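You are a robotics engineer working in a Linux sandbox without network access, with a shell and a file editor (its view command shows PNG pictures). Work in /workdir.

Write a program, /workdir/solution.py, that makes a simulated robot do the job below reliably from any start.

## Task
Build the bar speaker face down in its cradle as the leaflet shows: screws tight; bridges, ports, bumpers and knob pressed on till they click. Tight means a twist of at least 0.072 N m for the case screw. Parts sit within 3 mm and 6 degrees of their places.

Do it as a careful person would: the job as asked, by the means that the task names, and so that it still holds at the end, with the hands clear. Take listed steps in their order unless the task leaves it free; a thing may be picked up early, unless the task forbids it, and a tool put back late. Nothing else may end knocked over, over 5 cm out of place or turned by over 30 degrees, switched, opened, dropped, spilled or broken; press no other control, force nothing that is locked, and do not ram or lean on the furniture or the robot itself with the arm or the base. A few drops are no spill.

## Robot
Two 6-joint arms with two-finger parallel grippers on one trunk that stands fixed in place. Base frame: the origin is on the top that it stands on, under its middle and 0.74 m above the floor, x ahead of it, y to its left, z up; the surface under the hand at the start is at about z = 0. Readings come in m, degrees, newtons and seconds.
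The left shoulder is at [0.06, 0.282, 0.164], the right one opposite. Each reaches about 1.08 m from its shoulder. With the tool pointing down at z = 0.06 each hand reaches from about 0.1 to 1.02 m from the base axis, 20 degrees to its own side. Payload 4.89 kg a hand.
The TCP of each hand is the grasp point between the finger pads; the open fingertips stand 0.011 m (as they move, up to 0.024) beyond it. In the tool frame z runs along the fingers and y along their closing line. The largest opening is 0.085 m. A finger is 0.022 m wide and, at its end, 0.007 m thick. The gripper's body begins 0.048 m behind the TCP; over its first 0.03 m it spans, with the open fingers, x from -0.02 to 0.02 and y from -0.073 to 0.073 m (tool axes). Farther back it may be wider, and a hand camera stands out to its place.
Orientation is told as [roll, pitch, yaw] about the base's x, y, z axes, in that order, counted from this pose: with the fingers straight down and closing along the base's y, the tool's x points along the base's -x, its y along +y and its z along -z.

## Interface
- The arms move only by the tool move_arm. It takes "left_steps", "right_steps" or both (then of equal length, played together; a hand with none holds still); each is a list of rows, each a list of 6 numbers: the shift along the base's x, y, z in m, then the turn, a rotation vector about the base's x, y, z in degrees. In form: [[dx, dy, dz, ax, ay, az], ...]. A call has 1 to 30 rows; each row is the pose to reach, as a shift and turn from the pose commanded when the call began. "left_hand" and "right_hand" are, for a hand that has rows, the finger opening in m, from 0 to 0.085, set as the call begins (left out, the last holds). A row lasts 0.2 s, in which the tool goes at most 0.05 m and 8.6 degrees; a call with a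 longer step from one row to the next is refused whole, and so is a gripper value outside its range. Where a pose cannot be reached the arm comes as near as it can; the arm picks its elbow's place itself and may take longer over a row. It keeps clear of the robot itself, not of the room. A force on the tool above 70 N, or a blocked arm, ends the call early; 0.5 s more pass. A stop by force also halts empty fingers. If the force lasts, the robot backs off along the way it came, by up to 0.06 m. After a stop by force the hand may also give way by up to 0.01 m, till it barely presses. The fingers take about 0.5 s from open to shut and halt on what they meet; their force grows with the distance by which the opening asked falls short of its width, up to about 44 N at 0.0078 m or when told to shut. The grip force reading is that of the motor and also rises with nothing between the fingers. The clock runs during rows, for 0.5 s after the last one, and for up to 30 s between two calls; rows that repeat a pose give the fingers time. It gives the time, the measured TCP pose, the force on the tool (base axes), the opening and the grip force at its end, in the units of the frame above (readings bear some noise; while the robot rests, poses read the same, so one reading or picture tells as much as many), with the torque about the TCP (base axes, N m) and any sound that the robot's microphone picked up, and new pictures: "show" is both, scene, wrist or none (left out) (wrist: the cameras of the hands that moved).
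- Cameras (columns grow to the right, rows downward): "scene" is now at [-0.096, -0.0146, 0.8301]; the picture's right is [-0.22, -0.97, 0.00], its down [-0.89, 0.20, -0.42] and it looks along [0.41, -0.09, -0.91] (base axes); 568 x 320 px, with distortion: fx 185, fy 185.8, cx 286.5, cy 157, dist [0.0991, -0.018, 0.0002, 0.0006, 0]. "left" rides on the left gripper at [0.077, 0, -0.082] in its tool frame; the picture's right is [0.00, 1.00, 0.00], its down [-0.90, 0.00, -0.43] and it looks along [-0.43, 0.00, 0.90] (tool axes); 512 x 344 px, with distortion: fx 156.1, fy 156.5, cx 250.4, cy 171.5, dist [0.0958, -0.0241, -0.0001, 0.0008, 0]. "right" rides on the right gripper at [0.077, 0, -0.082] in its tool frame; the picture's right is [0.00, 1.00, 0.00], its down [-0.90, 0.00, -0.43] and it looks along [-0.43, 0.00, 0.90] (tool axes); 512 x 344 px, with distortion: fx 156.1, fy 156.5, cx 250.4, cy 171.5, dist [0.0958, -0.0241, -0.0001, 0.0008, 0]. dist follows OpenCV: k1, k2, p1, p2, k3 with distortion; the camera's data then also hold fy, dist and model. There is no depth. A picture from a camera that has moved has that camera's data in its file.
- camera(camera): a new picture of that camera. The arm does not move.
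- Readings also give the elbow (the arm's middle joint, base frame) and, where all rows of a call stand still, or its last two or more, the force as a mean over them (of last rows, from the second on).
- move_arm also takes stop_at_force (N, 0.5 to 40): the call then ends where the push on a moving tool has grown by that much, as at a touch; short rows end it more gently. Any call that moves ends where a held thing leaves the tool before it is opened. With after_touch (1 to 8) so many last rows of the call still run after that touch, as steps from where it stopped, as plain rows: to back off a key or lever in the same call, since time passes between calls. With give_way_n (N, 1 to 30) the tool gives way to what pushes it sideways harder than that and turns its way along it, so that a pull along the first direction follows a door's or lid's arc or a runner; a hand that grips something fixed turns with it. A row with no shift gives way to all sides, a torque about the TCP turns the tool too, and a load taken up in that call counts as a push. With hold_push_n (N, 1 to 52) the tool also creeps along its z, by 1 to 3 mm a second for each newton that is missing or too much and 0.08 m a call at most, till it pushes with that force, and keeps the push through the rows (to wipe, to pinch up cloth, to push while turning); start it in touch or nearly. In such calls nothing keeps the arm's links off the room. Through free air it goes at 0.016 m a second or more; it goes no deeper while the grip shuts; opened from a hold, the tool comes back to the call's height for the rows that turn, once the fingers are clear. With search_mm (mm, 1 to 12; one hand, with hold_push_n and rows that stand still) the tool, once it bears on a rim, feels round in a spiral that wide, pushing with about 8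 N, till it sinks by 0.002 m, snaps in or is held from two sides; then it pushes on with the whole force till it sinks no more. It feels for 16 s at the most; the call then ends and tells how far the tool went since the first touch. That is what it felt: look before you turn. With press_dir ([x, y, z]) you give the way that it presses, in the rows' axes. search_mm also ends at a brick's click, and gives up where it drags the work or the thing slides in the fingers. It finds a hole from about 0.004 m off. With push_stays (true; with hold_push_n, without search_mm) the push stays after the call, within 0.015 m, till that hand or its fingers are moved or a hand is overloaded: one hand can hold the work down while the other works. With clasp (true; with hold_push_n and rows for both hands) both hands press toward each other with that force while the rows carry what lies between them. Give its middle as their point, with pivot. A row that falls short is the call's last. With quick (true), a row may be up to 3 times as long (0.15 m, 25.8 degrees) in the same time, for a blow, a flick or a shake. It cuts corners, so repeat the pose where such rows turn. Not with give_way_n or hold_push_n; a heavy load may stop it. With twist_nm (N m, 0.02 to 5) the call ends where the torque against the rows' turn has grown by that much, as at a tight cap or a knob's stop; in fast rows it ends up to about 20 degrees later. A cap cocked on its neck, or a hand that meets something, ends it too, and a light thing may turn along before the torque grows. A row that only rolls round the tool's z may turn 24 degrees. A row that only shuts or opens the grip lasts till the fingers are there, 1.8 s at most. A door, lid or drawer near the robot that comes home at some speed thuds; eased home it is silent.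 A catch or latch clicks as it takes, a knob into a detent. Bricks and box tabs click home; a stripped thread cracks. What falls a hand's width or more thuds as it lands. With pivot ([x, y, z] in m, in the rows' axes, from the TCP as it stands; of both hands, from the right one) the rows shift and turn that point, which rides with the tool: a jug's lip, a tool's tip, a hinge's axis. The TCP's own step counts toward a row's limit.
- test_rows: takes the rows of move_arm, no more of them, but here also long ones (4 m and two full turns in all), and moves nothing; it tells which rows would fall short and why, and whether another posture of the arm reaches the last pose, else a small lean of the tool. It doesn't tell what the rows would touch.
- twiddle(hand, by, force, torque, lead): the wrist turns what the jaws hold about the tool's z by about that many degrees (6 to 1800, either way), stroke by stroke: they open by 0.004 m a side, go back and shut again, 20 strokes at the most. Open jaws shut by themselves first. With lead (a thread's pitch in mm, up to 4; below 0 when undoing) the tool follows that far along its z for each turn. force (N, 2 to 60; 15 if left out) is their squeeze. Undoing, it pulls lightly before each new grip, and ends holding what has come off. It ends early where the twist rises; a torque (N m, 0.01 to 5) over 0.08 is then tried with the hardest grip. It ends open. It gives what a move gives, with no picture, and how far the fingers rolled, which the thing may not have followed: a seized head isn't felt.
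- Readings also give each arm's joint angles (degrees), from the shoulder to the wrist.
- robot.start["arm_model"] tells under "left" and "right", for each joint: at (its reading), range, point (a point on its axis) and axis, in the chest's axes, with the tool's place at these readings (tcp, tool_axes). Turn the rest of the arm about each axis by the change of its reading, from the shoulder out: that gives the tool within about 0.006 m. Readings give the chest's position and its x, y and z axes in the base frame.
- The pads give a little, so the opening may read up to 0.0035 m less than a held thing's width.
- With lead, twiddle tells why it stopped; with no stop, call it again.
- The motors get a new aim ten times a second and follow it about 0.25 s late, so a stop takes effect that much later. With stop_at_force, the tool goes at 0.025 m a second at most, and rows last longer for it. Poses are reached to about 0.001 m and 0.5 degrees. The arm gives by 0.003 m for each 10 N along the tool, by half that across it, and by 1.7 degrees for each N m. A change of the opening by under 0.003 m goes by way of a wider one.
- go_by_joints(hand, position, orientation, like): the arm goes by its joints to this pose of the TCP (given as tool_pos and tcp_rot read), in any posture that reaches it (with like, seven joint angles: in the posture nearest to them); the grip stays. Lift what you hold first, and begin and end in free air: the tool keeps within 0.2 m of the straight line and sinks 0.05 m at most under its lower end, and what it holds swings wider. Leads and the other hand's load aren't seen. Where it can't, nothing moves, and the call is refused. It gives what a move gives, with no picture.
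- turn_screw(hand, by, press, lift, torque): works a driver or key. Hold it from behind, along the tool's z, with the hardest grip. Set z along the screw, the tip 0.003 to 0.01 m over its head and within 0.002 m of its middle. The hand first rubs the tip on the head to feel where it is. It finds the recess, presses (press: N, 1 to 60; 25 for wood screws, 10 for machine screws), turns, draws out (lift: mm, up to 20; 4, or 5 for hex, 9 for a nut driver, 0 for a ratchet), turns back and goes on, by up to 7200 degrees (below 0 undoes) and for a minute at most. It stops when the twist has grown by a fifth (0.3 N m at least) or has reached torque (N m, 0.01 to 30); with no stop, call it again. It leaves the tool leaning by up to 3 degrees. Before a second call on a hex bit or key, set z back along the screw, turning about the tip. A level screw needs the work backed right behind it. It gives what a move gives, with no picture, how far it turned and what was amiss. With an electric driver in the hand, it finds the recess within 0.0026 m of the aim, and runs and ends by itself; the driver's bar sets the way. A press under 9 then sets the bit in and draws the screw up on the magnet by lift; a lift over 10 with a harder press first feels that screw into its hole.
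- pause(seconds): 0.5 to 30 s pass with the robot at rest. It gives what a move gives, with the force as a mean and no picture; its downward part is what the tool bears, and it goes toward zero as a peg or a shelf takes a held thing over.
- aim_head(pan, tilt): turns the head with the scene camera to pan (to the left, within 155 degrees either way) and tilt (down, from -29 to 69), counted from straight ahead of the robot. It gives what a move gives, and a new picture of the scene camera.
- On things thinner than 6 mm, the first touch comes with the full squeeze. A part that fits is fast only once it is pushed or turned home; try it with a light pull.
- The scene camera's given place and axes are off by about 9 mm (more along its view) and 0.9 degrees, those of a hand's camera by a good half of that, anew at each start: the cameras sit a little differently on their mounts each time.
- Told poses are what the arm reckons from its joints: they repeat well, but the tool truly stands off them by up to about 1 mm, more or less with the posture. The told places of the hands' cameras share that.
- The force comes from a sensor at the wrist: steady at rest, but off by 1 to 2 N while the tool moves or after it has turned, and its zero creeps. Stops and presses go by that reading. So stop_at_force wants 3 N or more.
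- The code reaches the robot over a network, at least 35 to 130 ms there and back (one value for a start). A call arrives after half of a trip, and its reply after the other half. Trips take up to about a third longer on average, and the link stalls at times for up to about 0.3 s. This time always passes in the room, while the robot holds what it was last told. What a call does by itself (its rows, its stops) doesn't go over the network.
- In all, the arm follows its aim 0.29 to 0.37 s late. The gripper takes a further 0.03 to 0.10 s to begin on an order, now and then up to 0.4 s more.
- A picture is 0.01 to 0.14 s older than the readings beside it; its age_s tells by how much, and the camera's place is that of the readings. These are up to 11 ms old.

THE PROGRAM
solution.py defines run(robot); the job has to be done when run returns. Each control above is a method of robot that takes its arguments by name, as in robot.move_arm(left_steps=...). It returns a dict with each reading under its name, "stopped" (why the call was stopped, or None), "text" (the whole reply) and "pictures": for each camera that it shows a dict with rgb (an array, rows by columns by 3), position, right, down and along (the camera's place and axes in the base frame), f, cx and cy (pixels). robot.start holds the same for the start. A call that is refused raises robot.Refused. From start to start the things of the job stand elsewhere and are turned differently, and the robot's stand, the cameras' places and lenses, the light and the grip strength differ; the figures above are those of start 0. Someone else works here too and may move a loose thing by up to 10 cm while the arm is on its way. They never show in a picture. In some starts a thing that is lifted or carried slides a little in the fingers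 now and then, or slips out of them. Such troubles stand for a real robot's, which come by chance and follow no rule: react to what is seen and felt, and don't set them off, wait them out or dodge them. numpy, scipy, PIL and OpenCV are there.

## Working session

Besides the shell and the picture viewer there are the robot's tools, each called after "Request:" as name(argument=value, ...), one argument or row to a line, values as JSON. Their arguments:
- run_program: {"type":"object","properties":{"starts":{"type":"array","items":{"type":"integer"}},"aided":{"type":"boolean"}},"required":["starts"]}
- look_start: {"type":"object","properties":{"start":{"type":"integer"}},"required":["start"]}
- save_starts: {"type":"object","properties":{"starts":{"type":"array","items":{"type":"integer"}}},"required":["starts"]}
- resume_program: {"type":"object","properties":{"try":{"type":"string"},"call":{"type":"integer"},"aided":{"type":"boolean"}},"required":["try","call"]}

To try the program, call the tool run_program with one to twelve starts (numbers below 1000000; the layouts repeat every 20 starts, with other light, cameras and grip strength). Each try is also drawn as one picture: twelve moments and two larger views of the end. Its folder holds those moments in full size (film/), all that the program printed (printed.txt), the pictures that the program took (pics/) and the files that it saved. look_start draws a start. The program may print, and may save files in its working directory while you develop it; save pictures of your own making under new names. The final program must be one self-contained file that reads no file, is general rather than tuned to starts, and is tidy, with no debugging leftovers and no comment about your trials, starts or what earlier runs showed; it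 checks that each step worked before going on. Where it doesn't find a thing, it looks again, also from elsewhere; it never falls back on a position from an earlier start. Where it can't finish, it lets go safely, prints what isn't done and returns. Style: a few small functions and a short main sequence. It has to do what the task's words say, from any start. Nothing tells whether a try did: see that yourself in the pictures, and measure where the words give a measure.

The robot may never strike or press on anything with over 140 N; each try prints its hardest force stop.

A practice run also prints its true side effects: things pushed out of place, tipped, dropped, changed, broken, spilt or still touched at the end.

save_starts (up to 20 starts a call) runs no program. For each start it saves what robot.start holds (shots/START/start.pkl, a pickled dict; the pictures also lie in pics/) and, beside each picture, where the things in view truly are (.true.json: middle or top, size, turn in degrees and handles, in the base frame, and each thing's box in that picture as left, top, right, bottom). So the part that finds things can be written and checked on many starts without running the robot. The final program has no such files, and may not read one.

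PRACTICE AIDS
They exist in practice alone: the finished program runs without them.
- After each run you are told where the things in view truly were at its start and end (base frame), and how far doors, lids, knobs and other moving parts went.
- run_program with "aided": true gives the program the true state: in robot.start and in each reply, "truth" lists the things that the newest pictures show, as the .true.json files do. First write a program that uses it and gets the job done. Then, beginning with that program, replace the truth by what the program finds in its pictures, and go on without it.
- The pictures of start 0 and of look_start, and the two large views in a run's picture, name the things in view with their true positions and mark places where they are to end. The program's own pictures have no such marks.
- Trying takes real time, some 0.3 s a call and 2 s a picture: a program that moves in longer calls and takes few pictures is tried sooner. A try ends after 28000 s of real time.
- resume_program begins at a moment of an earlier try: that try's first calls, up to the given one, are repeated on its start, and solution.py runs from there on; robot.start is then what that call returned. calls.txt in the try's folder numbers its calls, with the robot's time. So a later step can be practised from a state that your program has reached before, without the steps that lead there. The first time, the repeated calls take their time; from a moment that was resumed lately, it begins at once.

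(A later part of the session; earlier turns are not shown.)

View /workdir/v/a.png

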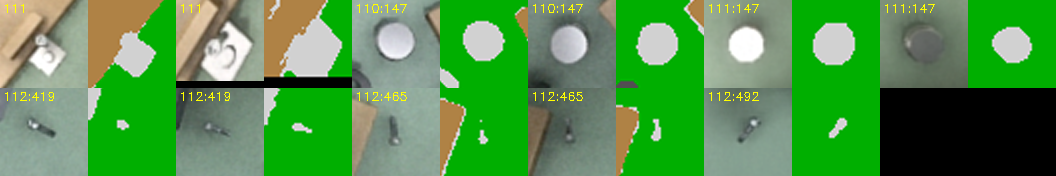

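```bash
cd /workdir && ls && wc -l src/* && cat src/10_geometry.py src/20_kinds.py src/30_view.py
```

```text
build.sh
dev
pics
runs
shots
solution.py
src
start0
tools
v
  184 src/10_geometry.py
  143 src/20_kinds.py
  190 src/30_view.py
  171 src/35_find.py
   45 src/37_strays.py
  149 src/40_arm.py
   56 src/50_bench.py
  157 src/60_worker.py
  156 src/70_handling.py
  193 src/80_build.py
   39 src/90_main.py
 1483 total
"""Builds the bar speaker in its cradle, in the order of the leaflet.

Lengths are in mm, angles in degrees, and poses are 4 x 4 matrices in the base frame.
"""
import itertools
import re
from collections import namedtuple
from dataclasses import dataclass
from functools import cached_property

import cv2
import numpy as np
from scipy.ndimage import gaussian_filter1d
from scipy.spatial import cKDTree
from scipy.spatial.distance import cdist
from scipy.spatial.transform import Rotation

cv2.setNumThreads(1)


class Trouble(Exception):
    """A step did not work out."""


# ---------------------------------------------------------------- geometry

def frame(x=0.0, y=0.0, z=0.0, roll=0.0, pitch=0.0, yaw=0.0):
    pose = np.eye(4)
    pose[:3, :3] = Rotation.from_euler("xyz", [roll, pitch, yaw], degrees=True).as_matrix()
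    pose[:3, 3] = x, y, z
    return pose


def angles(pose):
    """Roll, pitch and yaw."""
    return np.degrees([np.arctan2(pose[2, 1], pose[2, 2]), -np.arcsin(np.clip(pose[2, 0], -1, 1)),
                       np.arctan2(pose[1, 0], pose[0, 0])])


def tilt(pose):
    return np.degrees(np.arccos(np.clip(pose[2, 2], -1, 1)))


def is_toppled(pose):
    return tilt(pose) > 55


def wrap(angle, period=360):
    return (angle + period / 2) % period - period / 2


def raised(pose, height):
    return frame(z=height) @ pose


def at_height(pose, z):
    return raised(pose, z - pose[2, 3])


def turned(pose, yaw):
    """Turned about the upright through its origin."""
    return frame(*pose[:3, 3], yaw=yaw) @ frame(*-pose[:3, 3]) @ pose


def apply(pose, points):
    return np.asarray(points, float) @ pose[:3, :3].T + pose[:3, 3]


def apart(a, b):
    """Level distance between two poses."""
    return np.linalg.norm(a[:2, 3] - b[:2, 3])


def unit(vectors):
    return vectors / (np.linalg.norm(vectors, axis=-1, keepdims=True) + 1e-12)


inverse = np.linalg.inv

# An upright box, or a cylinder of diameter `length` where there is no width.
Solid = namedtuple("Solid", "x y bottom top length width", defaults=[None])


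def grown(s, by):
    return Solid(s.x, s.y, s.bottom - by, s.top + by, s.length + 2 * by, s.width and s.width + 2 * by)


def distance(solids, points):
    """Roughly how far the points are from the nearest solid; below zero inside it."""
    nearest = np.full(points.shape[:-1], np.inf)
    for s in solids:
        x, y, z = points[..., 0] - s.x, points[..., 1] - s.y, points[..., 2]
        if s.width is None:
            side = np.hypot(x, y) - s.length / 2
        else:
            side = np.maximum(abs(x) - s.length / 2, abs(y) - s.width / 2)
        nearest = np.minimum(nearest, np.maximum(side, np.maximum(s.bottom - z, z - s.top)))
    return nearest


def balls(points):
    """Balls are rows of x, y, z and radius."""
    return np.c_[points, np.zeros(len(points))]


def gap_between(a, b):
    """The least gap between two sets of balls."""
    return np.min(cdist(a[:, :3], b[:, :3]) - a[:, 3:] - b[:, 3])


def pierced(solids, points, eye, behind=False):
    """Whether a solid lies on the way from each point to the eye, or also behind the point."""
    rays = eye - points + 1e-9
    hit = np.zeros(len(points), bool)
    for s in solids:
        origins = points - (s.x, s.y, (s.bottom + s.top) / 2)
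        half = np.array([s.length, s.width or s.length, s.top - s.bottom]) / 2
        low, high = (-half - origins) / rays, (half - origins) / rays
        enter, leave = np.minimum(low, high).max(1), np.maximum(low, high).min(1)
        if s.width is None:
            square = np.sum(rays[:, :2] ** 2, 1)
            middle = -np.sum(origins[:, :2] * rays[:, :2], 1) / square
            chord = np.sqrt(np.maximum(middle ** 2 - (np.sum(origins[:, :2] ** 2, 1) - half[0] ** 2) / square, 0))
            enter, leave = np.maximum(enter, middle - chord), np.minimum(leave, middle + chord)
        hit |= (leave > enter) & (enter < 1) & (behind | (leave > 0))
    return hit


# Edges are rows of a point and its tangent.

def line(a, b):
    a, b = np.array(a, float), np.array(b, float)
    count = int(2 * np.sqrt(np.linalg.norm(b - a))) + 1
    return np.c_[a + (np.arange(count)[:, None] + 0.5) / count * (b - a), np.tile(unit(b - a), (count, 1))]


def ring(x, y, z, diameter):
    a = np.linspace(0, 2 * np.pi, int(np.clip(diameter, 10, 24)) * 2, endpoint=False)
    return np.c_[x + diameter / 2 * np.cos(a), y + diameter / 2 * np.sin(a), z + 0 * a, -np.sin(a), np.cos(a), 0 * a]


def corners(x, y, length, width):
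    return [(x + i * length / 2, y + j * width / 2) for i, j in ((-1, -1), (1, -1), (1, 1), (-1, 1))]


def rectangle(x, y, z, length, width):
    points = [(*corner, z) for corner in corners(x, y, length, width)]
    return [line(points[i - 1], points[i]) for i in range(4)]


def edges_of(s, eye):
    """The edges of a solid, for a cylinder with the two sides that bound it as the eye sees it."""
    if s.width is None:
        centre = np.array([s.x, s.y])
        toward = eye[:2] - centre
        spread = np.arccos(min(1, s.length / 2 / (np.linalg.norm(toward) + 1e-9)))
        feet = [centre + s.length / 2 * np.array([np.cos(a), np.sin(a)])
                for a in np.arctan2(toward[1], toward[0]) + np.array([-spread, spread])]
        level = [ring(s.x, s.y, z, s.length) for z in (s.bottom, s.top)]
    else:
        feet = corners(s.x, s.y, s.length, s.width)
        level = rectangle(s.x, s.y, s.bottom, s.length, s.width) + rectangle(s.x, s.y, s.top, s.length, s.width)
    return level + [line((*foot, s.bottom), (*foot, s.top)) for foot in feet]


def skeleton(solids):
    """Points along the edges of the solids."""
    return np.vstack([edge[:, :3] for s in solids for edge in edges_of(s, np.array([1e4, 0, 0]))])


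def normals(edges, eye):
    """Across the edges and across the line of sight."""
    return unit(np.cross(edges[:, 3:], eye - edges[:, :3]))


def silhouette(solids, eye):
    """Points on the outline that the eye sees, and their outward normals."""
    edges = np.vstack([edge for s in solids for edge in edges_of(s, eye)])
    edges = edges[abs(np.sum(edges[:, 3:] * unit(eye - edges[:, :3]), 1)) < 0.95]
    points, across = edges[:, :3], normals(edges, eye)
    inner, outer = (pierced(solids, points + side * 0.1 * across, eye, behind=True) for side in (-1, 1))
    return points[inner != outer], (across * np.where(inner, 1, -1)[:, None])[inner != outer]


# ---------------------------------------------------------------- the things
# Each has its origin under its middle and stands as it is built in.

MAT, GREEN, ORANGE, BLUE, WOOD, DARK, GREY, HIDDEN = range(8)

# Where the fingertips go, the hand's yaw, the width between the pads, and whether the part can be built in from it.
Grip = namedtuple("Grip", "x y tip yaw width final", defaults=[True])


@dataclass(eq=False)
class Kind:
    name: str
    body: list
    outline: list = ()      # solids whose silhouette shows well
    marks: list = ()        # other edges that show well
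    vague: list = ()        # solids around whatever spoils those edges
    spots: tuple = ()       # points that differ in colour from a second set; on a green thing they are greener
    colours: tuple = (GREY,)
    shade: float = 0.3      # how much brightness counts against hue at its edges
    period: int = 0         # the turn after which it looks the same; 0 if it is round
    grips: list = ()
    squeeze: float = 7.0    # how much less than its width the fingers are told to open
    toppled: tuple = ()     # the tilts at which it may also come to rest

    @cached_property
    def points(self):
        return skeleton(self.body)

    @cached_property
    def size(self):
        return max(s.length for s in self.body)

    @cached_property
    def waist(self):
        """The middle of its widest part."""
        return next(np.array([0, 0, (s.bottom + s.top) / 2]) for s in self.body if s.length == self.size)

    def resting(self, place, yaw, tipped):
        """Its pose with the waist over this place of what it rests on, and the top tipped toward the yaw."""
        pose = frame(pitch=tipped, yaw=yaw) @ frame(*-self.waist, yaw=90)
        return frame(*place) @ raised(pose, -apply(pose, self.points)[:, 2].min())


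@dataclass(eq=False)
class Thing:
    kind: Kind
    pose: np.ndarray

    @property
    def middle(self):
        return apply(self.pose, self.kind.waist)


def gap_to(things, points):
    """How far each of the points is from the nearest of the things."""
    gaps = [distance(t.kind.body, apply(inverse(t.pose), points)) for t in things]
    return np.min(gaps, 0) if gaps else np.full(np.shape(points)[:-1], np.inf)


def rings(places, z, diameter):
    return [ring(x, y, z, diameter) for x, y in places]


def dots(edges):
    return np.vstack(edges)[:, :3]


def cell_ribs(*rows):
    return dots([line((a, side * y, 6.5), (b, side * y, 6.5))
                 for a, b in ((-51, -47), (-13, -6)) for y in rows for side in (-1, 1)])


DRIVER_PLACES = [(-112, 0), (112, 0)]
SCREW_PLACES = corners(0, 0, 320.8, 70.4)
PORT_PLACES = [(-78, 25), (78, 25)]
BUMPER_PLACES = [(-123, 0), (123, 0)]
KNOB_PLACE = (48, -12)

CRADLE_PLATE = Solid(0, 0, 0, 11.3, 379, 124)
CRADLE_FITTINGS = [Solid(x, y, 11, 35, 44, 15) for x, y in corners(0, 0, 240, 106)] + [
    Solid(side * x, 0, *size) for side in (-1, 1) for x, *size in ((178, 11, 35, 15, 44), (202, 0, 4, 26, 28), (204, 4, 9, 11))]
CRADLE = Kind("cradle", [CRADLE_PLATE] + CRADLE_FITTINGS, [CRADLE_PLATE], vague=CRADLE_FITTINGS, colours=(WOOD,), period=180)

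LEAFLET = Kind("leaflet", [Solid(0, 0.15 * z, z - 11, z + 11, 420, 193 - 0.72 * z) for z in range(0, 265, 22)],
               marks=[line((-210, -96.5, 1), (210, -96.5, 1))] + [line((x, -96, 0), (x, 39, 265)) for x in (-210, 210)],
               period=360)

POSTS = [Solid(x, y, 0, 43, 11) for x, y in SCREW_PLACES] + [Solid(x, 0, 0, 39, 8) for x in (-152, -72, 72, 152)]
WALLS = [s for side in (-1, 1) for s in (Solid(0, 43.7 * side, 0, 23.4, 340, 2.6), Solid(168.7 * side, 0, 0, 23.4, 2.6, 90))]
HOUSING = Kind("front housing", [Solid(0, 0, 0, 1.2, 340, 90)] + WALLS + POSTS,
               [Solid(0, 0, 0.4, 23.4, 339.7, 90)], rings(DRIVER_PLACES, 1, 47.1),
               vague=[grown(s, 1) for s in POSTS], spots=(cell_ribs(20.4), cell_ribs(12, 28)), colours=(DARK,), period=360,
               grips=[Grip(0, y, 8, yaw, 2.7) for y in (-43.7, 43.7) for yaw in (0, 180)], squeeze=9)

SHELL_BOX, HUMP = Solid(0, 0, 0.4, 22.3, 339.8, 89.7), Solid(-16, 0, 22, 38, 57, 40)
SHELL = Kind("rear shell", [SHELL_BOX, HUMP], [SHELL_BOX],
             rings(PORT_PLACES, 22.1, 18.8) + rings([KNOB_PLACE], 22.1, 10.2) + rings(SCREW_PLACES, 22.1, 5.1),
             vague=[HUMP], spots=(dots(rings(PORT_PLACES, 22, 10)), dots(rings(PORT_PLACES, 22, 30))), period=360,
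             grips=[Grip(-5, 0, 24.5, yaw, 40) for yaw in (0, 180)], squeeze=9)

MESH = Kind("mesh disc", [Solid(0, 0, 0, 6, 55)], marks=[ring(0, 0, 6, 55.4)], grips=[Grip(0, 0, 1, 0, 55)], squeeze=5.5)

DRIVER = Kind("driver", [Solid(0, 0, 0, 6, 55), Solid(0, 0, 6, 22, 36), Solid(0, 0, 22, 24, 33.9)],
              marks=[ring(0, 0, 24, 33.9), ring(0, 0, 6, 55)],
              spots=(dots([ring(0, 0, 18.5, 36.5)]), dots([ring(0, 0, 24, 20)])), grips=[Grip(0, 0, 14, 0, 36)],
              toppled=(120, 180))

BRIDGE = Kind("bridge", [Solid(0, 0, 0, 8, 94, 16)], marks=rectangle(0, 0, 8, 94, 16.1) + rings([(-40, 0), (40, 0)], 8, 5),
              period=180, grips=[Grip(0, 0, 1.2, 0, 16)])

BOARD_FITTINGS = [Solid(-11, 6, 1, 19.5, 18, 20), Solid(10, -12, 1, 14, 14, 14), Solid(10, -12, 14, 48, 6)]
BOARD = Kind("sound board", [Solid(0, 0, 0, 1.6, 48, 58)] + BOARD_FITTINGS,
             marks=rectangle(0, 0, 1.6, 48, 58) + [ring(10, -12, 48, 6)], vague=[grown(s, 1.5) for s in BOARD_FITTINGS[:2]],
             spots=(dots([ring(10, -12, 14, 11)]), dots([ring(-11, 6, 19.5, 10)])), colours=(GREEN,), period=360,
             grips=[Grip(-13, 6, 6, yaw, 20) for yaw in (0, 180)] + [Grip(10, -12, 24, yaw, 6, False) for yaw in range(0, 360, 20)])

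CELL = Kind("cell pack", [Solid(0, 0, 0, 19, 65, 37)], [Solid(0, 0, 5, 15.4, 63.4, 36)],
            vague=[Solid(x, y, 0, 19, 8) for x, y in corners(0, 0, 63, 36)], colours=(BLUE,), period=180,
            grips=[Grip(0, 0, 5, 0, 37)], toppled=(90,))

SCREW = Kind("screw", [Solid(0, 0, 0, 16, 4), Solid(0, 0, 16, 20, 8.6)], marks=[ring(0, 0, 19.8, 8.2)], shade=0.1,
             grips=[Grip(x, 0, 9, 0, 9) for x in (0, 6, -6)], toppled=(81,))

BORE = dots([ring(0, 0, 0, 2.5)]), dots([ring(0, 0, 0, 13)])

BUMPER_BODY = [Solid(0, 0, 0, 6, 18.4), Solid(0, 0, 6, 11, 19.2), Solid(0, 0, 11, 12, 17)]
BUMPER = Kind("bumper", BUMPER_BODY, BUMPER_BODY, spots=BORE, colours=(ORANGE,), grips=[Grip(0, 0, 2, 0, 20)],
              toppled=(90, 180))

PORT_BODY = [Solid(0, 0, 0, 14, 17), Solid(0, 0, 14, 22, 26.3)]
PORT = Kind("port", PORT_BODY, PORT_BODY, [ring(0, 0, 22, 13.8)], colours=(DARK, GREY),
            spots=(dots([ring(0, 0, 22, 9)]), dots([ring(0, 0, 22, 20)])), grips=[Grip(0, 0, 15.5, 0, 27)],
            toppled=(73, 180))

KNOB = Kind("knob", [Solid(0, 0, 0, 14, 26), Solid(0, 0, 14, 15, 24.2)], marks=[ring(0, 0, 14.8, 24.2)],
            spots=BORE, grips=[Grip(0, 0, 1.5, 0, 26)], toppled=(90, 180))

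MAST = [Solid(-5, 0, 0, 85, 96), Solid(-20, 0, 85, 105, 190, 58), Solid(-30, 0, 100, 800, 100, 60)]

HALVES = [HOUSING, SHELL]
SMALL_PARTS = [MESH, DRIVER, BRIDGE, BOARD, CELL, BUMPER, PORT, KNOB]


# ---------------------------------------------------------------- pictures

FINGER = [(0, 6, 8), (6, 11, 11), (11, 38, 14.5)]       # its thickness between two heights above its tip


def fingertip(gap):
    """How far the fingertips stand beyond the TCP."""
    return np.interp(gap, [0, 20, 40, 55, 70, 85], [24.3, 24.3, 22.9, 20.6, 16.8, 11.0])


def gripper_solids(gap):
    tip = -fingertip(gap)
    solids = [Solid(0, 0, tip + 58, 100, 40, 120 + gap * 0.3)]
    for side in (-1, 1):
        solids += [Solid(0, side * (gap + thick) / 2, tip + low, tip + high, 22, thick) for low, high, thick in FINGER]
        solids += [Solid(0, side * (gap / 2 + 12), tip + 38, tip + 58, 30, 32)]
    return solids


def sample(image, pixels):
    pixels = np.asarray(pixels, np.float32)
    flat = pixels.reshape(len(pixels), -1, 2)
    values = cv2.remap(image, flat, None, cv2.INTER_CUBIC, borderMode=cv2.BORDER_REPLICATE)
    return values.reshape(pixels.shape[:-1] + image.shape[2:])


class View:
    """A picture of a hand camera, with where that camera and its hand were."""

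    def __init__(self, picture, mount, hand, gap):
        self.rgb = np.asarray(picture["rgb"], np.float32)
        self.focus = np.array([picture["f"], picture["fy"]])
        self.centre = np.array([picture["cx"], picture["cy"]])
        self.distortion = np.array(picture["dist"], float)
        self.pose, self.hand, self.gap = hand @ mount, hand, gap

    @property
    def eye(self):
        return self.pose[:3, 3]

    def project(self, points):
        local = (points - self.eye) @ self.pose[:3, :3]
        depth = np.maximum(local[..., 2], 1e-3)
        x, y = local[..., 0] / depth, local[..., 1] / depth
        k1, k2, p1, p2, k3 = self.distortion
        r = np.minimum(x * x + y * y, 3.5)
        gain = 1 + r * (k1 + r * (k2 + r * k3)) + 2 * np.clip(p1 * y + p2 * x, -0.1, 0.1)
        return np.clip(np.stack([x * gain + p2 * r, y * gain + p1 * r], -1) * self.focus + self.centre, -3e3, 3e3)

    def on_level(self, pixels, z):
        """Where the rays of these pixels meet the height z."""
        flat = cv2.undistortPointsIter((np.reshape(pixels, (-1, 1, 2)) - self.centre) / self.focus, np.eye(3),
                                       self.distortion, None, None, (cv2.TERM_CRITERIA_COUNT, 20, 0))[:, 0]
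        rays = np.c_[flat, np.ones(len(flat))] @ self.pose[:3, :3].T
        return self.eye + rays * (z - self.eye[2]) / np.minimum(rays[:, 2:], -0.01)

    def filled_by(self, solids, pose):
        mask = np.zeros(self.rgb.shape[:2], np.uint8)
        for solid in solids:
            pixels = self.project(apply(pose, skeleton([solid])))
            cv2.fillConvexPoly(mask, cv2.convexHull(np.int32(pixels.round())), 1)
        return mask > 0

    @cached_property
    def clear(self):
        """The part of the picture that is off its rim and not covered by the gripper."""
        rows, columns = np.indices(self.rgb.shape[:2])
        inner = np.hypot(columns - self.centre[0], rows - self.centre[1]) < 1.62 * self.focus[0]
        mask = np.uint8(inner & ~self.filled_by(gripper_solids(self.gap), self.hand))
        return cv2.erode(mask, np.ones((5, 5)), borderValue=0) > 0

    @cached_property
    def mat_colour(self):
        """Found by a test that a warm or a cool cast does not upset."""
        pixels = cv2.blur(self.rgb, (4, 4))[::4, ::4]
        r, g, b = np.log(np.moveaxis(pixels, -1, 0) + 1)
        green = pixels[(2 * g - r - b > 0.2) & (abs(r - b) < 0.33) & (g > r - 0.04) & (pixels[..., 1] > 50)]
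        return np.median(green, 0) if len(green) else np.full(3, 128.0)

    @cached_property
    def tones(self):
        """How green, how warm and how light each pixel is, with the mat as the measure."""
        r, g, b = np.moveaxis(cv2.GaussianBlur(self.rgb, (0, 0), 0.9) / self.mat_colour * (135, 165, 140), -1, 0)
        total = r + g + b
        return np.float32([(2 * g - r - b) / (total + 45), (r - b) / (total + 45), total / 440])

    @cached_property
    def colours(self):
        green, warm, light = self.tones
        return np.select([~self.clear, warm < -0.22, (warm > 0.25) & (abs(green + 0.11) < 0.08), warm > 0.09,
                          light < 0.26, green > 0.18, green < 0.07],
                         [HIDDEN, BLUE, ORANGE, WOOD, DARK, GREEN, GREY], MAT).astype(np.uint8)

    def under(self, image, points):
        """What an image of the picture's size holds at these points."""
        columns, rows = np.clip(self.project(points).round(), 0, np.array(image.shape[1::-1]) - 1).astype(int).T
        return image[rows.T, columns.T]

    def sees(self, points):
        return self.under(self.clear, points)

    def across(self, points, outward):
        """The pixels of edge points, and the directions across the edges in the picture."""
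        pixels = self.project(points)
        along = self.project(points + 0.1 * unit(np.cross(self.eye - points, outward))) - pixels
        return pixels, unit(np.c_[-along[:, 1], along[:, 0]])

    def find_edges(self, points, outward, reach, shade=0.3):
        """The clearest edge within reach of each point: its pixel, its normal and its contrast."""
        pixels, normal = self.across(points, outward)
        steps = np.arange(-reach - 2, reach + 2.1, 0.25)
        lines = pixels[:, None] + steps[:, None] * normal[:, None]
        sideways = (normal[:, ::-1] * (0.8, -0.8))[:, None]
        colours = sum(sample(self.rgb, lines + k * sideways) for k in (-1, 0, 1)) / 3
        mat = unit(self.mat_colour)
        colours = 2 * (colours - (1 - shade) * (colours @ mat)[..., None] * mat)
        slope = 4 * np.linalg.norm(gaussian_filter1d(colours, 2.4, axis=1, order=1), axis=2)[:, 7:-7]
        before, here, after = slope[:, :-2], slope[:, 1:-1], slope[:, 2:]
        peaks = here * ((here >= before) & (here >= after))
        best = np.arange(len(points)), np.argmax(peaks * (1 - 0.6 * (steps[8:-8] / reach) ** 2), 1)
        offset = steps[8:-8][best[1]] + np.clip((before - after)[best] / np.minimum(before - 2 * here + after, -1e-6)[best], -1, 1) / 8
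        return pixels + offset[:, None] * normal, normal, peaks[best]


def exposed(kind, pose, points, view):
    """Which of these points of a thing the view shows."""
    eye = apply(inverse(pose), view.eye)
    return view.sees(apply(pose, points)) & ~pierced([grown(s, -0.3) for s in kind.body], points, eye)


def covered(things, points, eye, behind=False):
    """Which points lie behind one of the things."""
    hidden = np.zeros(len(points), bool)
    for thing in things:
        back = inverse(thing.pose)
        hidden |= pierced([grown(s, 1) for s in thing.kind.body], apply(back, points), apply(back, eye), behind)
    return hidden


def seen_edges(kind, pose, view, others=()):
    """Points on the edges of a thing that the view shows, and their normals, in the thing's frame."""
    eye = apply(inverse(pose), view.eye)
    outline = kind.body if is_toppled(pose) else kind.outline
    points, outward = silhouette(outline, eye) if outline else np.empty((2, 0, 3))
    if kind.marks:
        marks = np.vstack(kind.marks)
        marks = marks[exposed(kind, pose, marks[:, :3], view)]
        points, outward = np.vstack([points, marks[:, :3]]), np.vstack([outward, normals(marks, eye)])
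    there = apply(pose, points)
    seen = view.sees(there) & ~pierced(kind.vague, points, eye, behind=True) & ~covered(others, there, view.eye)
    return points[seen], outward[seen]


Fit = namedtuple("Fit", "pose values support count")


def fit(kind, place, spread, views, reaches=(5, 3, 1.5), others=()):
    """Lays a thing on the edges in the views. place(values) gives its pose; the values start at 0 +- spread."""
    values, spread = np.zeros(len(spread)), np.array(spread, float)
    for reach in reaches:
        pose, matches = place(values), []
        for view in views:
            points, outward = seen_edges(kind, pose, view, others)
            if len(points):
                matches.append((view, points, *view.find_edges(apply(pose, points), outward @ pose[:3, :3].T, reach, kind.shade)))
        if not matches:
            return Fit(pose, values, 0.0, 0)

        def misses(trial):
            there = place(trial)
            return np.concatenate([np.sum((view.project(apply(there, points)) - pixels) * normal, 1)
                                   for view, points, pixels, normal, _ in matches])

        contrast = np.concatenate([match[-1] for match in matches])
        trust = contrast ** 2 / (contrast ** 2 + 6 ** 2)
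        miss, change = misses(values), np.zeros(len(values))
        slopes = np.array([(misses(values + 0.01 * step) - miss) / 0.01 for step in np.eye(len(values))]).T
        for scale in np.geomspace(reach, reach / 5, 8):
            weighted = slopes.T * trust / (1 + ((miss + slopes @ change) / scale) ** 2)
            change = -np.linalg.solve(weighted @ slopes + np.diag(0.3 / spread ** 2), weighted @ miss + 0.3 * values / spread ** 2)
        values = values + change
    support = np.mean((abs(miss + slopes @ change) < 0.7) * np.clip(contrast / 3 - 0.7, 0, 1))
    return Fit(place(values), values, support, len(miss))


def fit_level(kind, pose, views, reaches=(5, 3, 1.5), others=()):
    """Fits a thing that stands at a known height."""
    return fit(kind, lambda v: frame(v[0], v[1]) @ turned(pose, v[2]), [5, 5, 5], views, reaches, others)
```

```bash
cd /workdir && cat src/35_find.py src/37_strays.py src/40_arm.py
```

```text
# ---------------------------------------------------------------- finding things

CELL_SIZE = 4.0
BENCH = np.stack(np.meshgrid(np.arange(-80, 900, CELL_SIZE), np.arange(-900, 900, CELL_SIZE), [0.0], indexing="ij"), -1)[:, :, 0]

Sighting = namedtuple("Sighting", "score kind pose")


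def cell_of(pose):
    return tuple(np.clip((pose[:2, 3] - BENCH[0, 0, :2]) // CELL_SIZE, 0, np.array(BENCH.shape[:2]) - 1).astype(int))


def spot_bonus(kind, pose, views):
    """For how clearly the spots show that tell this kind, or this end of it, from another."""
    contrasts = []
    for view in views if kind.spots else ():
        spot, plain = (points[exposed(kind, pose, points, view)] for points in kind.spots)
        if len(spot) > 5 and len(plain) > 5:
            spot, plain = (sample(view.rgb, view.project(apply(pose, points))).mean(0) for points in (spot, plain))
            if GREEN in kind.colours:
                contrasts.append(2 * (spot[1] / spot.sum() - plain[1] / plain.sum()))
            else:
                contrasts.append(np.linalg.norm(3 * (spot - plain) - 2 * np.mean(spot - plain)) / np.linalg.norm(spot + plain))
    return np.clip(5 * np.mean(contrasts) - 0.4, -0.3, 0.3) if contrasts else 0.0


def best_sighting(guesses, views, reaches=(5, 3, 1.5)):
    """Of the guessed kinds and poses, the one that fits best."""
    best = Sighting(0.0, None, None)
    for kind, pose in guesses:
        found = fit_level(kind, pose, views, reaches)
        score = found.support + spot_bonus(kind, found.pose, views)
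        if found.support > 0.3 and score > best.score:
            best = Sighting(score, kind, found.pose)
    return best


def area_and_middle(pixels):
    moments = cv2.moments(cv2.convexHull(np.float32(pixels)))
    return moments["m00"], np.array([moments["m10"], moments["m01"]]) / max(moments["m00"], 1e-6)


def blobs(view):
    """The pixels of each patch that stands free on the mat."""
    wood = cv2.dilate(cv2.erode(np.uint8(view.colours == WOOD), np.ones((13, 13))), np.ones((17, 17))) > 0
    mask = cv2.morphologyEx(np.uint8((view.colours != MAT) & ~wood), cv2.MORPH_CLOSE, np.ones((3, 3)))
    count, labels, sizes, _ = cv2.connectedComponentsWithStats(cv2.morphologyEx(mask, cv2.MORPH_OPEN, np.ones((3, 3))))
    for label in range(1, count):
        if 25 < sizes[label, cv2.CC_STAT_AREA] < 9000:
            blob = labels == label
            around = view.colours[(cv2.dilate(np.uint8(blob), np.ones((5, 5))) > 0) & ~blob]
            if np.mean(around == MAT) > 0.6:
                yield np.argwhere(blob)[:, ::-1]


def guesses_for(blob, view):
    """The kinds and poses that would give a patch of this colour and size."""
    area, middle = area_and_middle(blob)
    _, size, yaw = cv2.minAreaRect(np.float32(view.on_level(blob, 4)[:, :2]))
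    yaw += 90 * (size[1] > size[0])
    place = view.on_level(middle, 8)[0]
    for kind in SMALL_PARTS:
        if np.isin(view.colours[blob[:, 1], blob[:, 0]], kind.colours).mean() > (0.15 if kind is BOARD else 0.35):
            for turn in range(0, 360, 30) if kind.period == 360 else [0]:
                pose = frame(*place[:2], yaw=yaw + turn)
                expected, expected_middle = area_and_middle(view.project(apply(pose, skeleton(kind.body[:3]))))
                if (0.3 if kind is BOARD else 0.5) < area / expected < 1.7:
                    yield kind, frame(*place - view.on_level(expected_middle, 8)[0]) @ pose


def distinct(sightings):
    """The best of the sightings at each place."""
    things = []
    for _, kind, pose in sorted(sightings, key=lambda s: -s.score):
        if all(apart(t.pose, pose) > 16 and gap_to([t], apply(pose, (0, 0, 1))) > 3 for t in things):
            things.append(Thing(kind, pose))
    return things


def find_small_parts(views, others):
    sightings = []
    for view in views:
        for blob in blobs(view):
            score, kind, pose = best_sighting(guesses_for(blob, view), [view])
            if score > 0.35 and gap_to(others, apply(pose, (0, 0, 1))) > 3:
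                sightings.append(best_sighting([(kind, pose)], nearest_views(views, pose, 3), (3, 1.5)))
    return distinct(s for s in sightings if s.score > 0.4)


def screw_evidence(place, view, others):
    """How much less green than the mat around it the head of a screw at this place looks."""
    head = np.r_[place, 19]
    around = dots([ring(*head, 22)])
    around = around[unit(around - head)[:, :2] @ unit(view.eye[:2] - place) < 0.8]
    around = around[view.sees(around) & ~covered(others, around, view.eye, behind=True)]
    if len(around) < 14 or np.linalg.norm(head - view.eye) > 420 or covered(others, head[None], view.eye, behind=True)[0]:
        return None
    green = view.tones[0]
    return np.percentile(view.under(green, around), 10) - view.under(green, dots([ring(*head, 3)])).min()


def find_screws(views, others):
    """The standing screws, the clearest first."""
    sightings = []
    for view in views:
        green = cv2.GaussianBlur(view.tones[0], (0, 0), 1)
        dip = cv2.morphologyEx(green, cv2.MORPH_CLOSE, np.ones((15, 15))) - green
        on_mat = cv2.blur(np.float32(view.colours == MAT), (21, 21)) > 0.5
        for pixel in np.argwhere((dip > 0.025) & (green == cv2.erode(green, np.ones((5, 5)))) & on_mat & view.clear):
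            place = view.on_level(pixel[::-1], 19)[0, :2]
            near = [t for t in others if gap_to([t], np.r_[place, 10]) < 80]
            if (screw_evidence(place, view, near) or 0) > 0.02:
                evidence = [e for e in (screw_evidence(place, v, near) for v in views) if e is not None]
                if np.median(evidence) > 0.015:
                    sightings.append(Sighting(np.sum(evidence) / (len(evidence) + 1), SCREW, frame(*place)))
    return distinct(sightings)


def chart(views, colours, z=0.0):
    """For each cell of the bench, how many views show one of these colours there, and how many show the cell."""
    seen = np.array([view.under(view.colours, BENCH + (0, 0, z)) for view in views])
    return np.isin(seen, colours).sum(0), (seen != HIDDEN).sum(0)


def find_rectangles(share, length, width, count=3):
    """Where a rectangle best covers the high cells of a chart, with low cells around it."""
    reach = int(length / 2 / CELL_SIZE) + 8
    offsets = np.moveaxis(np.mgrid[-reach:reach + 1, -reach:reach + 1, :1], 0, -1)[:, :, 0] * CELL_SIZE
    yaws, scores = range(-90, 90, 4), []
    for yaw in yaws:
        outside = distance([Solid(0, 0, -99, 99, length, width)], apply(frame(yaw=-yaw), offsets))
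        inner, rim = outside < 0, abs(outside - 6) < 6
        scores.append(cv2.filter2D(np.float32(share), -1, inner / inner.sum() - 0.7 * rim / rim.sum(),
                                   borderType=cv2.BORDER_CONSTANT))
    best, turn = np.max(scores, 0), np.argmax(scores, 0)
    for _ in range(count):
        cell = np.unravel_index(np.argmax(best), best.shape)
        yield frame(*BENCH[cell], yaw=yaws[turn[cell]])
        best[np.linalg.norm(BENCH - BENCH[cell], axis=-1) < 100] = -9


def find_cradle(views):
    wood, seen = chart(views, [WOOD], 11)
    return next(find_rectangles((2 * wood - seen) / np.maximum(seen, 1), 379, 124))


def find_halves(views, kinds, on_mat):
    """The front housing and the rear shell, where they lie on the mat."""
    grey, seen = chart(views, [DARK, GREY], 14)
    places = list(find_rectangles(np.where(on_mat, (2 * grey - seen) / np.maximum(seen, 1), -1), 340, 90))
    for kind in kinds:
        best = max((best_sighting([(kind, pose), (kind, turned(pose, 180))], nearest_views(views, pose), (9, 6, 3, 1.5))
                    for pose in places), key=lambda s: s.score)
        if best.score > 0.6:
            yield Thing(kind, best.pose)


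def find_leaflet(views, on_mat):
    """By its foot, a grey strip in every view."""
    grey, seen = chart(views, [GREY])
    feet = find_rectangles(np.where(on_mat, (2 * grey - seen) / np.maximum(seen, 1), 0), 420, 193, 1)
    poses = [turned(pose, 180 * (pose[0, 1] < 0)) @ frame(y=shift) for pose in feet for shift in (-30, -15, 0, 15)]
    best = best_sighting([(LEAFLET, pose) for pose in poses], views, (9, 6, 3, 1.5))
    return Thing(LEAFLET, best.pose) if best.kind else None


def nearest_views(views, pose, count=5):
    views = [view for view in views if view.sees(pose[:3, 3])]
    return sorted(views, key=lambda view: np.linalg.norm(view.eye - pose[:3, 3]))[:count]


# ---------------------------------------------------------------- finding a part that has gone astray

def unexplained(view, colour, known):
    """The pixels of this colour that belong to no known thing."""
    explained = np.zeros(view.colours.shape, bool)
    for thing in known:
        if colour in thing.kind.colours:
            explained |= view.filled_by([grown(s, 2) for s in thing.kind.body], thing.pose)
    return (view.colours == colour) & ~explained


def odd_places(kind, views, known, cells, count=6):
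    """Points over these cells of the bench where the views agree on something new that has the colour of this kind."""
    points = np.concatenate([BENCH[cells] + (0, 0, z) for z in range(3, 76, 4)])
    votes = np.array([view.under(unexplained(view, kind.colours[0], known), points) for view in views])
    points, votes = points[votes.sum(0) > 1], votes[:, votes.sum(0) > 1]
    shown = np.array([view.sees(points) & ~covered(known, points, view.eye) for view in views])
    weight = (votes & shown).sum(0) - 2 * (shown & ~votes).sum(0)
    agreed = (weight > 0) & (gap_to(known, points) > 1)
    points, weight = points[agreed], weight[agreed]
    for _ in range(count):
        if len(points):
            near = [np.array(group) for group in cKDTree(points).query_ball_point(points[::len(points) // 500 + 1], 0.6 * kind.size)]
            group = max(near, key=lambda group: weight[group].sum())
            place = np.average(points[group], 0, weight[group])
            yield place
            rest = np.linalg.norm(points - place, axis=1) > 0.9 * kind.size
            points, weight = points[rest], weight[rest]


def sightings_at(place, kind, views, known):
    """How well a part fits here in each way that it may lie, on the mat or on something else."""
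    views = nearest_views(views, frame(*place), 4)
    near = [t for t in known if gap_to([t], place) < kind.size + 30]
    propped = gap_to(near, place) < kind.size / 2 + 15
    for tipped in (0, *kind.toppled):
        for yaw in range(0, 360 if tipped % 180 else kind.period or 1, 30):
            pose = kind.resting((0, 0, 0), yaw, tipped)
            x, y, z = place - apply(pose, kind.points.mean(0))
            starts = [(0, [6, 6, 0.01, 0.01, 0.01, 20])] + [(z, [6, 6, 6, kind.size / 5, kind.size / 5, 20])] * bool(propped)
            for height, spread in starts:
                found = fit(kind, lambda v: frame(x, y, height) @ frame(*v) @ pose, spread, views, (6, 4, 2.5, 1.5), near)
                yield Sighting(found.support + spot_bonus(kind, found.pose, views) - 0.1 * (height != 0), kind, found.pose)


# ---------------------------------------------------------------- arms
# The hand's frame has its origin at the TCP, z up the fingers, y along their closing line and the camera at -x.

TRAVEL = 125.0          # height of the TCP at which hand and load clear all but the leaflet
HIGH = 330.0            # and at which they clear that too
CAMERA = frame(-77, 0, 82, 154.5, 0, 90)
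WRIST = np.array([0.0, 0.0, 242.0])
SHOULDER_OFFSET = 134.0
NEAREST, FARTHEST = 258.0, 880.0    # of the wrist from the arm's own axis
TWIST_LIMIT = 165.0
DOWN = [0, 0, -1]


def hand_solids(gap):
    return gripper_solids(gap) + [Solid(-65, 0, 66, 115, 70, 46)]


HAND_POINTS = skeleton(hand_solids(55) + [Solid(0, 0, 110, 140, 84), Solid(0, 0, 170, 200, 84)])[::3]


class Arm:
    """One arm with its gripper and camera; both arms share one dict of the newest readings."""

    def __init__(self, robot, side, readings):
        self.robot, self.side, self.readings = robot, side, readings
        self.sign = 1 if side == "left" else -1
        self.axis = np.array([60.0, self.sign * 420.0])
        self.hub, self.parked = frame(*self.around(350, 0), 200), frame(*self.around(450, 100), 300, yaw=self.sign * 100)
        self.mount, self.offset = CAMERA, np.zeros(3)
        self.clicks = 0

    def read(self, name):
        return np.array(self.readings[f"{self.side}_{name}"], float)

    @property
    def pose(self):
        return frame(*self.read("tool_pos") * 1000 + self.offset, *self.read("tcp_rot"))

    @property
    def gap(self):
        return float(self.read("finger_gap")) * 1000

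    def around(self, radius, bearing):
        """A place seen from the arm's own axis; the bearing counts from straight ahead outward."""
        return self.axis + radius * np.array([np.cos(np.radians(bearing)), self.sign * np.sin(np.radians(bearing))])

    def span(self, pose):
        return apply(pose, WRIST)[:2] - self.axis

    def heading(self, pose):
        x, y = self.span(pose)
        return np.degrees(np.arctan2(y, x) + self.sign * np.arcsin(min(1, SHOULDER_OFFSET / np.hypot(x, y))))

    def twist(self, pose):
        """About how far the last joint is turned at this pose."""
        return wrap(angles(pose)[2] - self.heading(pose))

    def in_range(self, pose):
        return NEAREST <= np.linalg.norm(self.span(pose)) <= FARTHEST and abs(self.twist(pose)) < TWIST_LIMIT - 10

    def limbs(self, pose):
        """Balls (x, y, z, radius) along each link of the arm, from its foot to its wrist."""
        foot = frame(*self.axis, yaw=self.heading(pose)) @ np.diag([1, -self.sign, 1, 1])
        hand = inverse(foot) @ pose
        wrist = apply(hand, WRIST)
        x, _, z = wrist - 100 * unit(np.cross((0, 1, 0), hand[:3, 2]))
        reach = np.hypot(x, z - 164)
        rise = np.arctan2(z - 164, x) + np.arccos(min(1, (425 ** 2 + reach ** 2 - 392 ** 2) / (2 * 425 * reach)))
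        elbow = [(425 * np.cos(rise), y, 164 + 425 * np.sin(rise)) for y in (138, 7)]
        joints = apply(foot, [(0, 0, 0), (0, 0, 164), (0, 155, 164), *elbow, (x, 0, z), (x, SHOULDER_OFFSET, z), wrist])
        joints = np.c_[joints, (70, 60, 60, 55, 50, 48, 45, 45)]
        return np.linspace(joints[:-1], joints[1:], 9, axis=1)

    def bulk(self, pose):
        """Balls on the hand and the wrist."""
        return np.vstack([balls(apply(pose, HAND_POINTS)), self.limbs(pose)[4, 4:], *self.limbs(pose)[5:]])

    def rows(self, poses):
        now = self.pose
        turns = Rotation.from_matrix([p[:3, :3] @ now[:3, :3].T for p in poses]).as_rotvec(degrees=True)
        for before, turn in zip(turns, turns[1:]):
            if np.linalg.norm(turn - before) > 180:
                turn -= 360 * unit(turn)
        return np.c_[[(p[:3, 3] - now[:3, 3]) / 1000 for p in poses], turns].tolist()

    def play(self, poses, gap=None, **options):
        """One call of move_arm through these poses."""
        if gap is not None:
            options[f"{self.side}_hand"] = float(np.clip(gap, 0, 85)) / 1000
        reply = self.robot.move_arm(**{f"{self.side}_steps": self.rows(poses)}, **options)
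        self.readings.update(reply)
        self.clicks += len(re.findall("snap|click", "".join(re.findall("heard:.*", reply["text"]))))
        return reply

    def way(self, start, end, step=44.0):
        """Poses from start to end that keep off the arm's own axis and within the last joint's range."""
        a, b = (np.r_[p[:3, 3], angles(p)[:2], self.heading(p) + self.twist(p)] for p in (start, end))
        nearest = min(NEAREST + 15, *(np.linalg.norm(self.span(p)) for p in (start, end)))
        turn = np.hypot(np.linalg.norm(b[3:5] - a[3:5]), abs(b[5] - a[5]) + abs(b[3] - a[3]))
        count = int(max(np.linalg.norm(b[:3] - a[:3]) / step, turn / 8.0)) + 1
        while True:
            poses = [frame(*values) for values in np.linspace(a, b, count + 1)]
            for pose in poses:
                span = self.span(pose)
                pose[:2, 3] += unit(span) * max(0, nearest - np.linalg.norm(span))
            if np.linalg.norm(np.diff([p[:3, 3] for p in poses], axis=0), axis=1).max() < 48:
                return poses[1:]
            count += 1

    def can_follow(self, route, then):
        poses = route[::-(len(route) // (30 - len(then)) + 1)][::-1] + list(then)
        return "fall short" not in self.robot.test_rows(**{f"{self.side}_steps": self.rows(poses)})["text"]

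    def follow(self, poses, gap=None, rest=0):
        poses = poses + poses[-1:] * rest
        for first in range(0, len(poses), 30):
            reply = self.play(poses[first:first + 30], gap)
            if reply["stopped"] or "out of reach" in reply["text"]:
                raise Trouble(f"the {self.side} arm stopped: {reply['stopped'] or 'out of reach'}")

    def move(self, pose, gap=None, step=44.0, rest=0):
        self.follow(self.way(self.pose, pose, step), gap, rest)

    def feel_down(self, pose, slowly, step=2.0):
        """Goes down to the pose or until it meets something, the last stretch slowly; tells how far above it ended."""
        for goal, length, force in ((raised(pose, slowly), 4.5, 6), (pose, step, 4)):
            if goal is pose or self.pose[2, 3] > goal[2, 3] + 2:
                stopped = self.play(self.way(self.pose, goal, length)[:30], stop_at_force=force)["stopped"]
                if stopped and "left the tool" in stopped:
                    raise Trouble(f"a part slipped out of the {self.side} hand")
        return self.pose[2, 3] - pose[2, 3]

    def grip(self, gap):
        self.play([self.pose] * 2, gap)

    def press(self, force, **options):
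        """Pushes down where the hand stands."""
        self.play([self.pose] * 4, hold_push_n=force, press_dir=DOWN, **options)

    def look(self):
        picture = self.robot.camera(camera=self.side)["pictures"][self.side]
        return View(picture, self.mount, self.pose, self.gap)


def camera_at(x, y, z, yaw, pitch=0.0):
    """The hand's pose that puts its camera at this place."""
    return frame(x, y, z, 0, pitch, yaw) @ frame(*-CAMERA[:3, 3])
```

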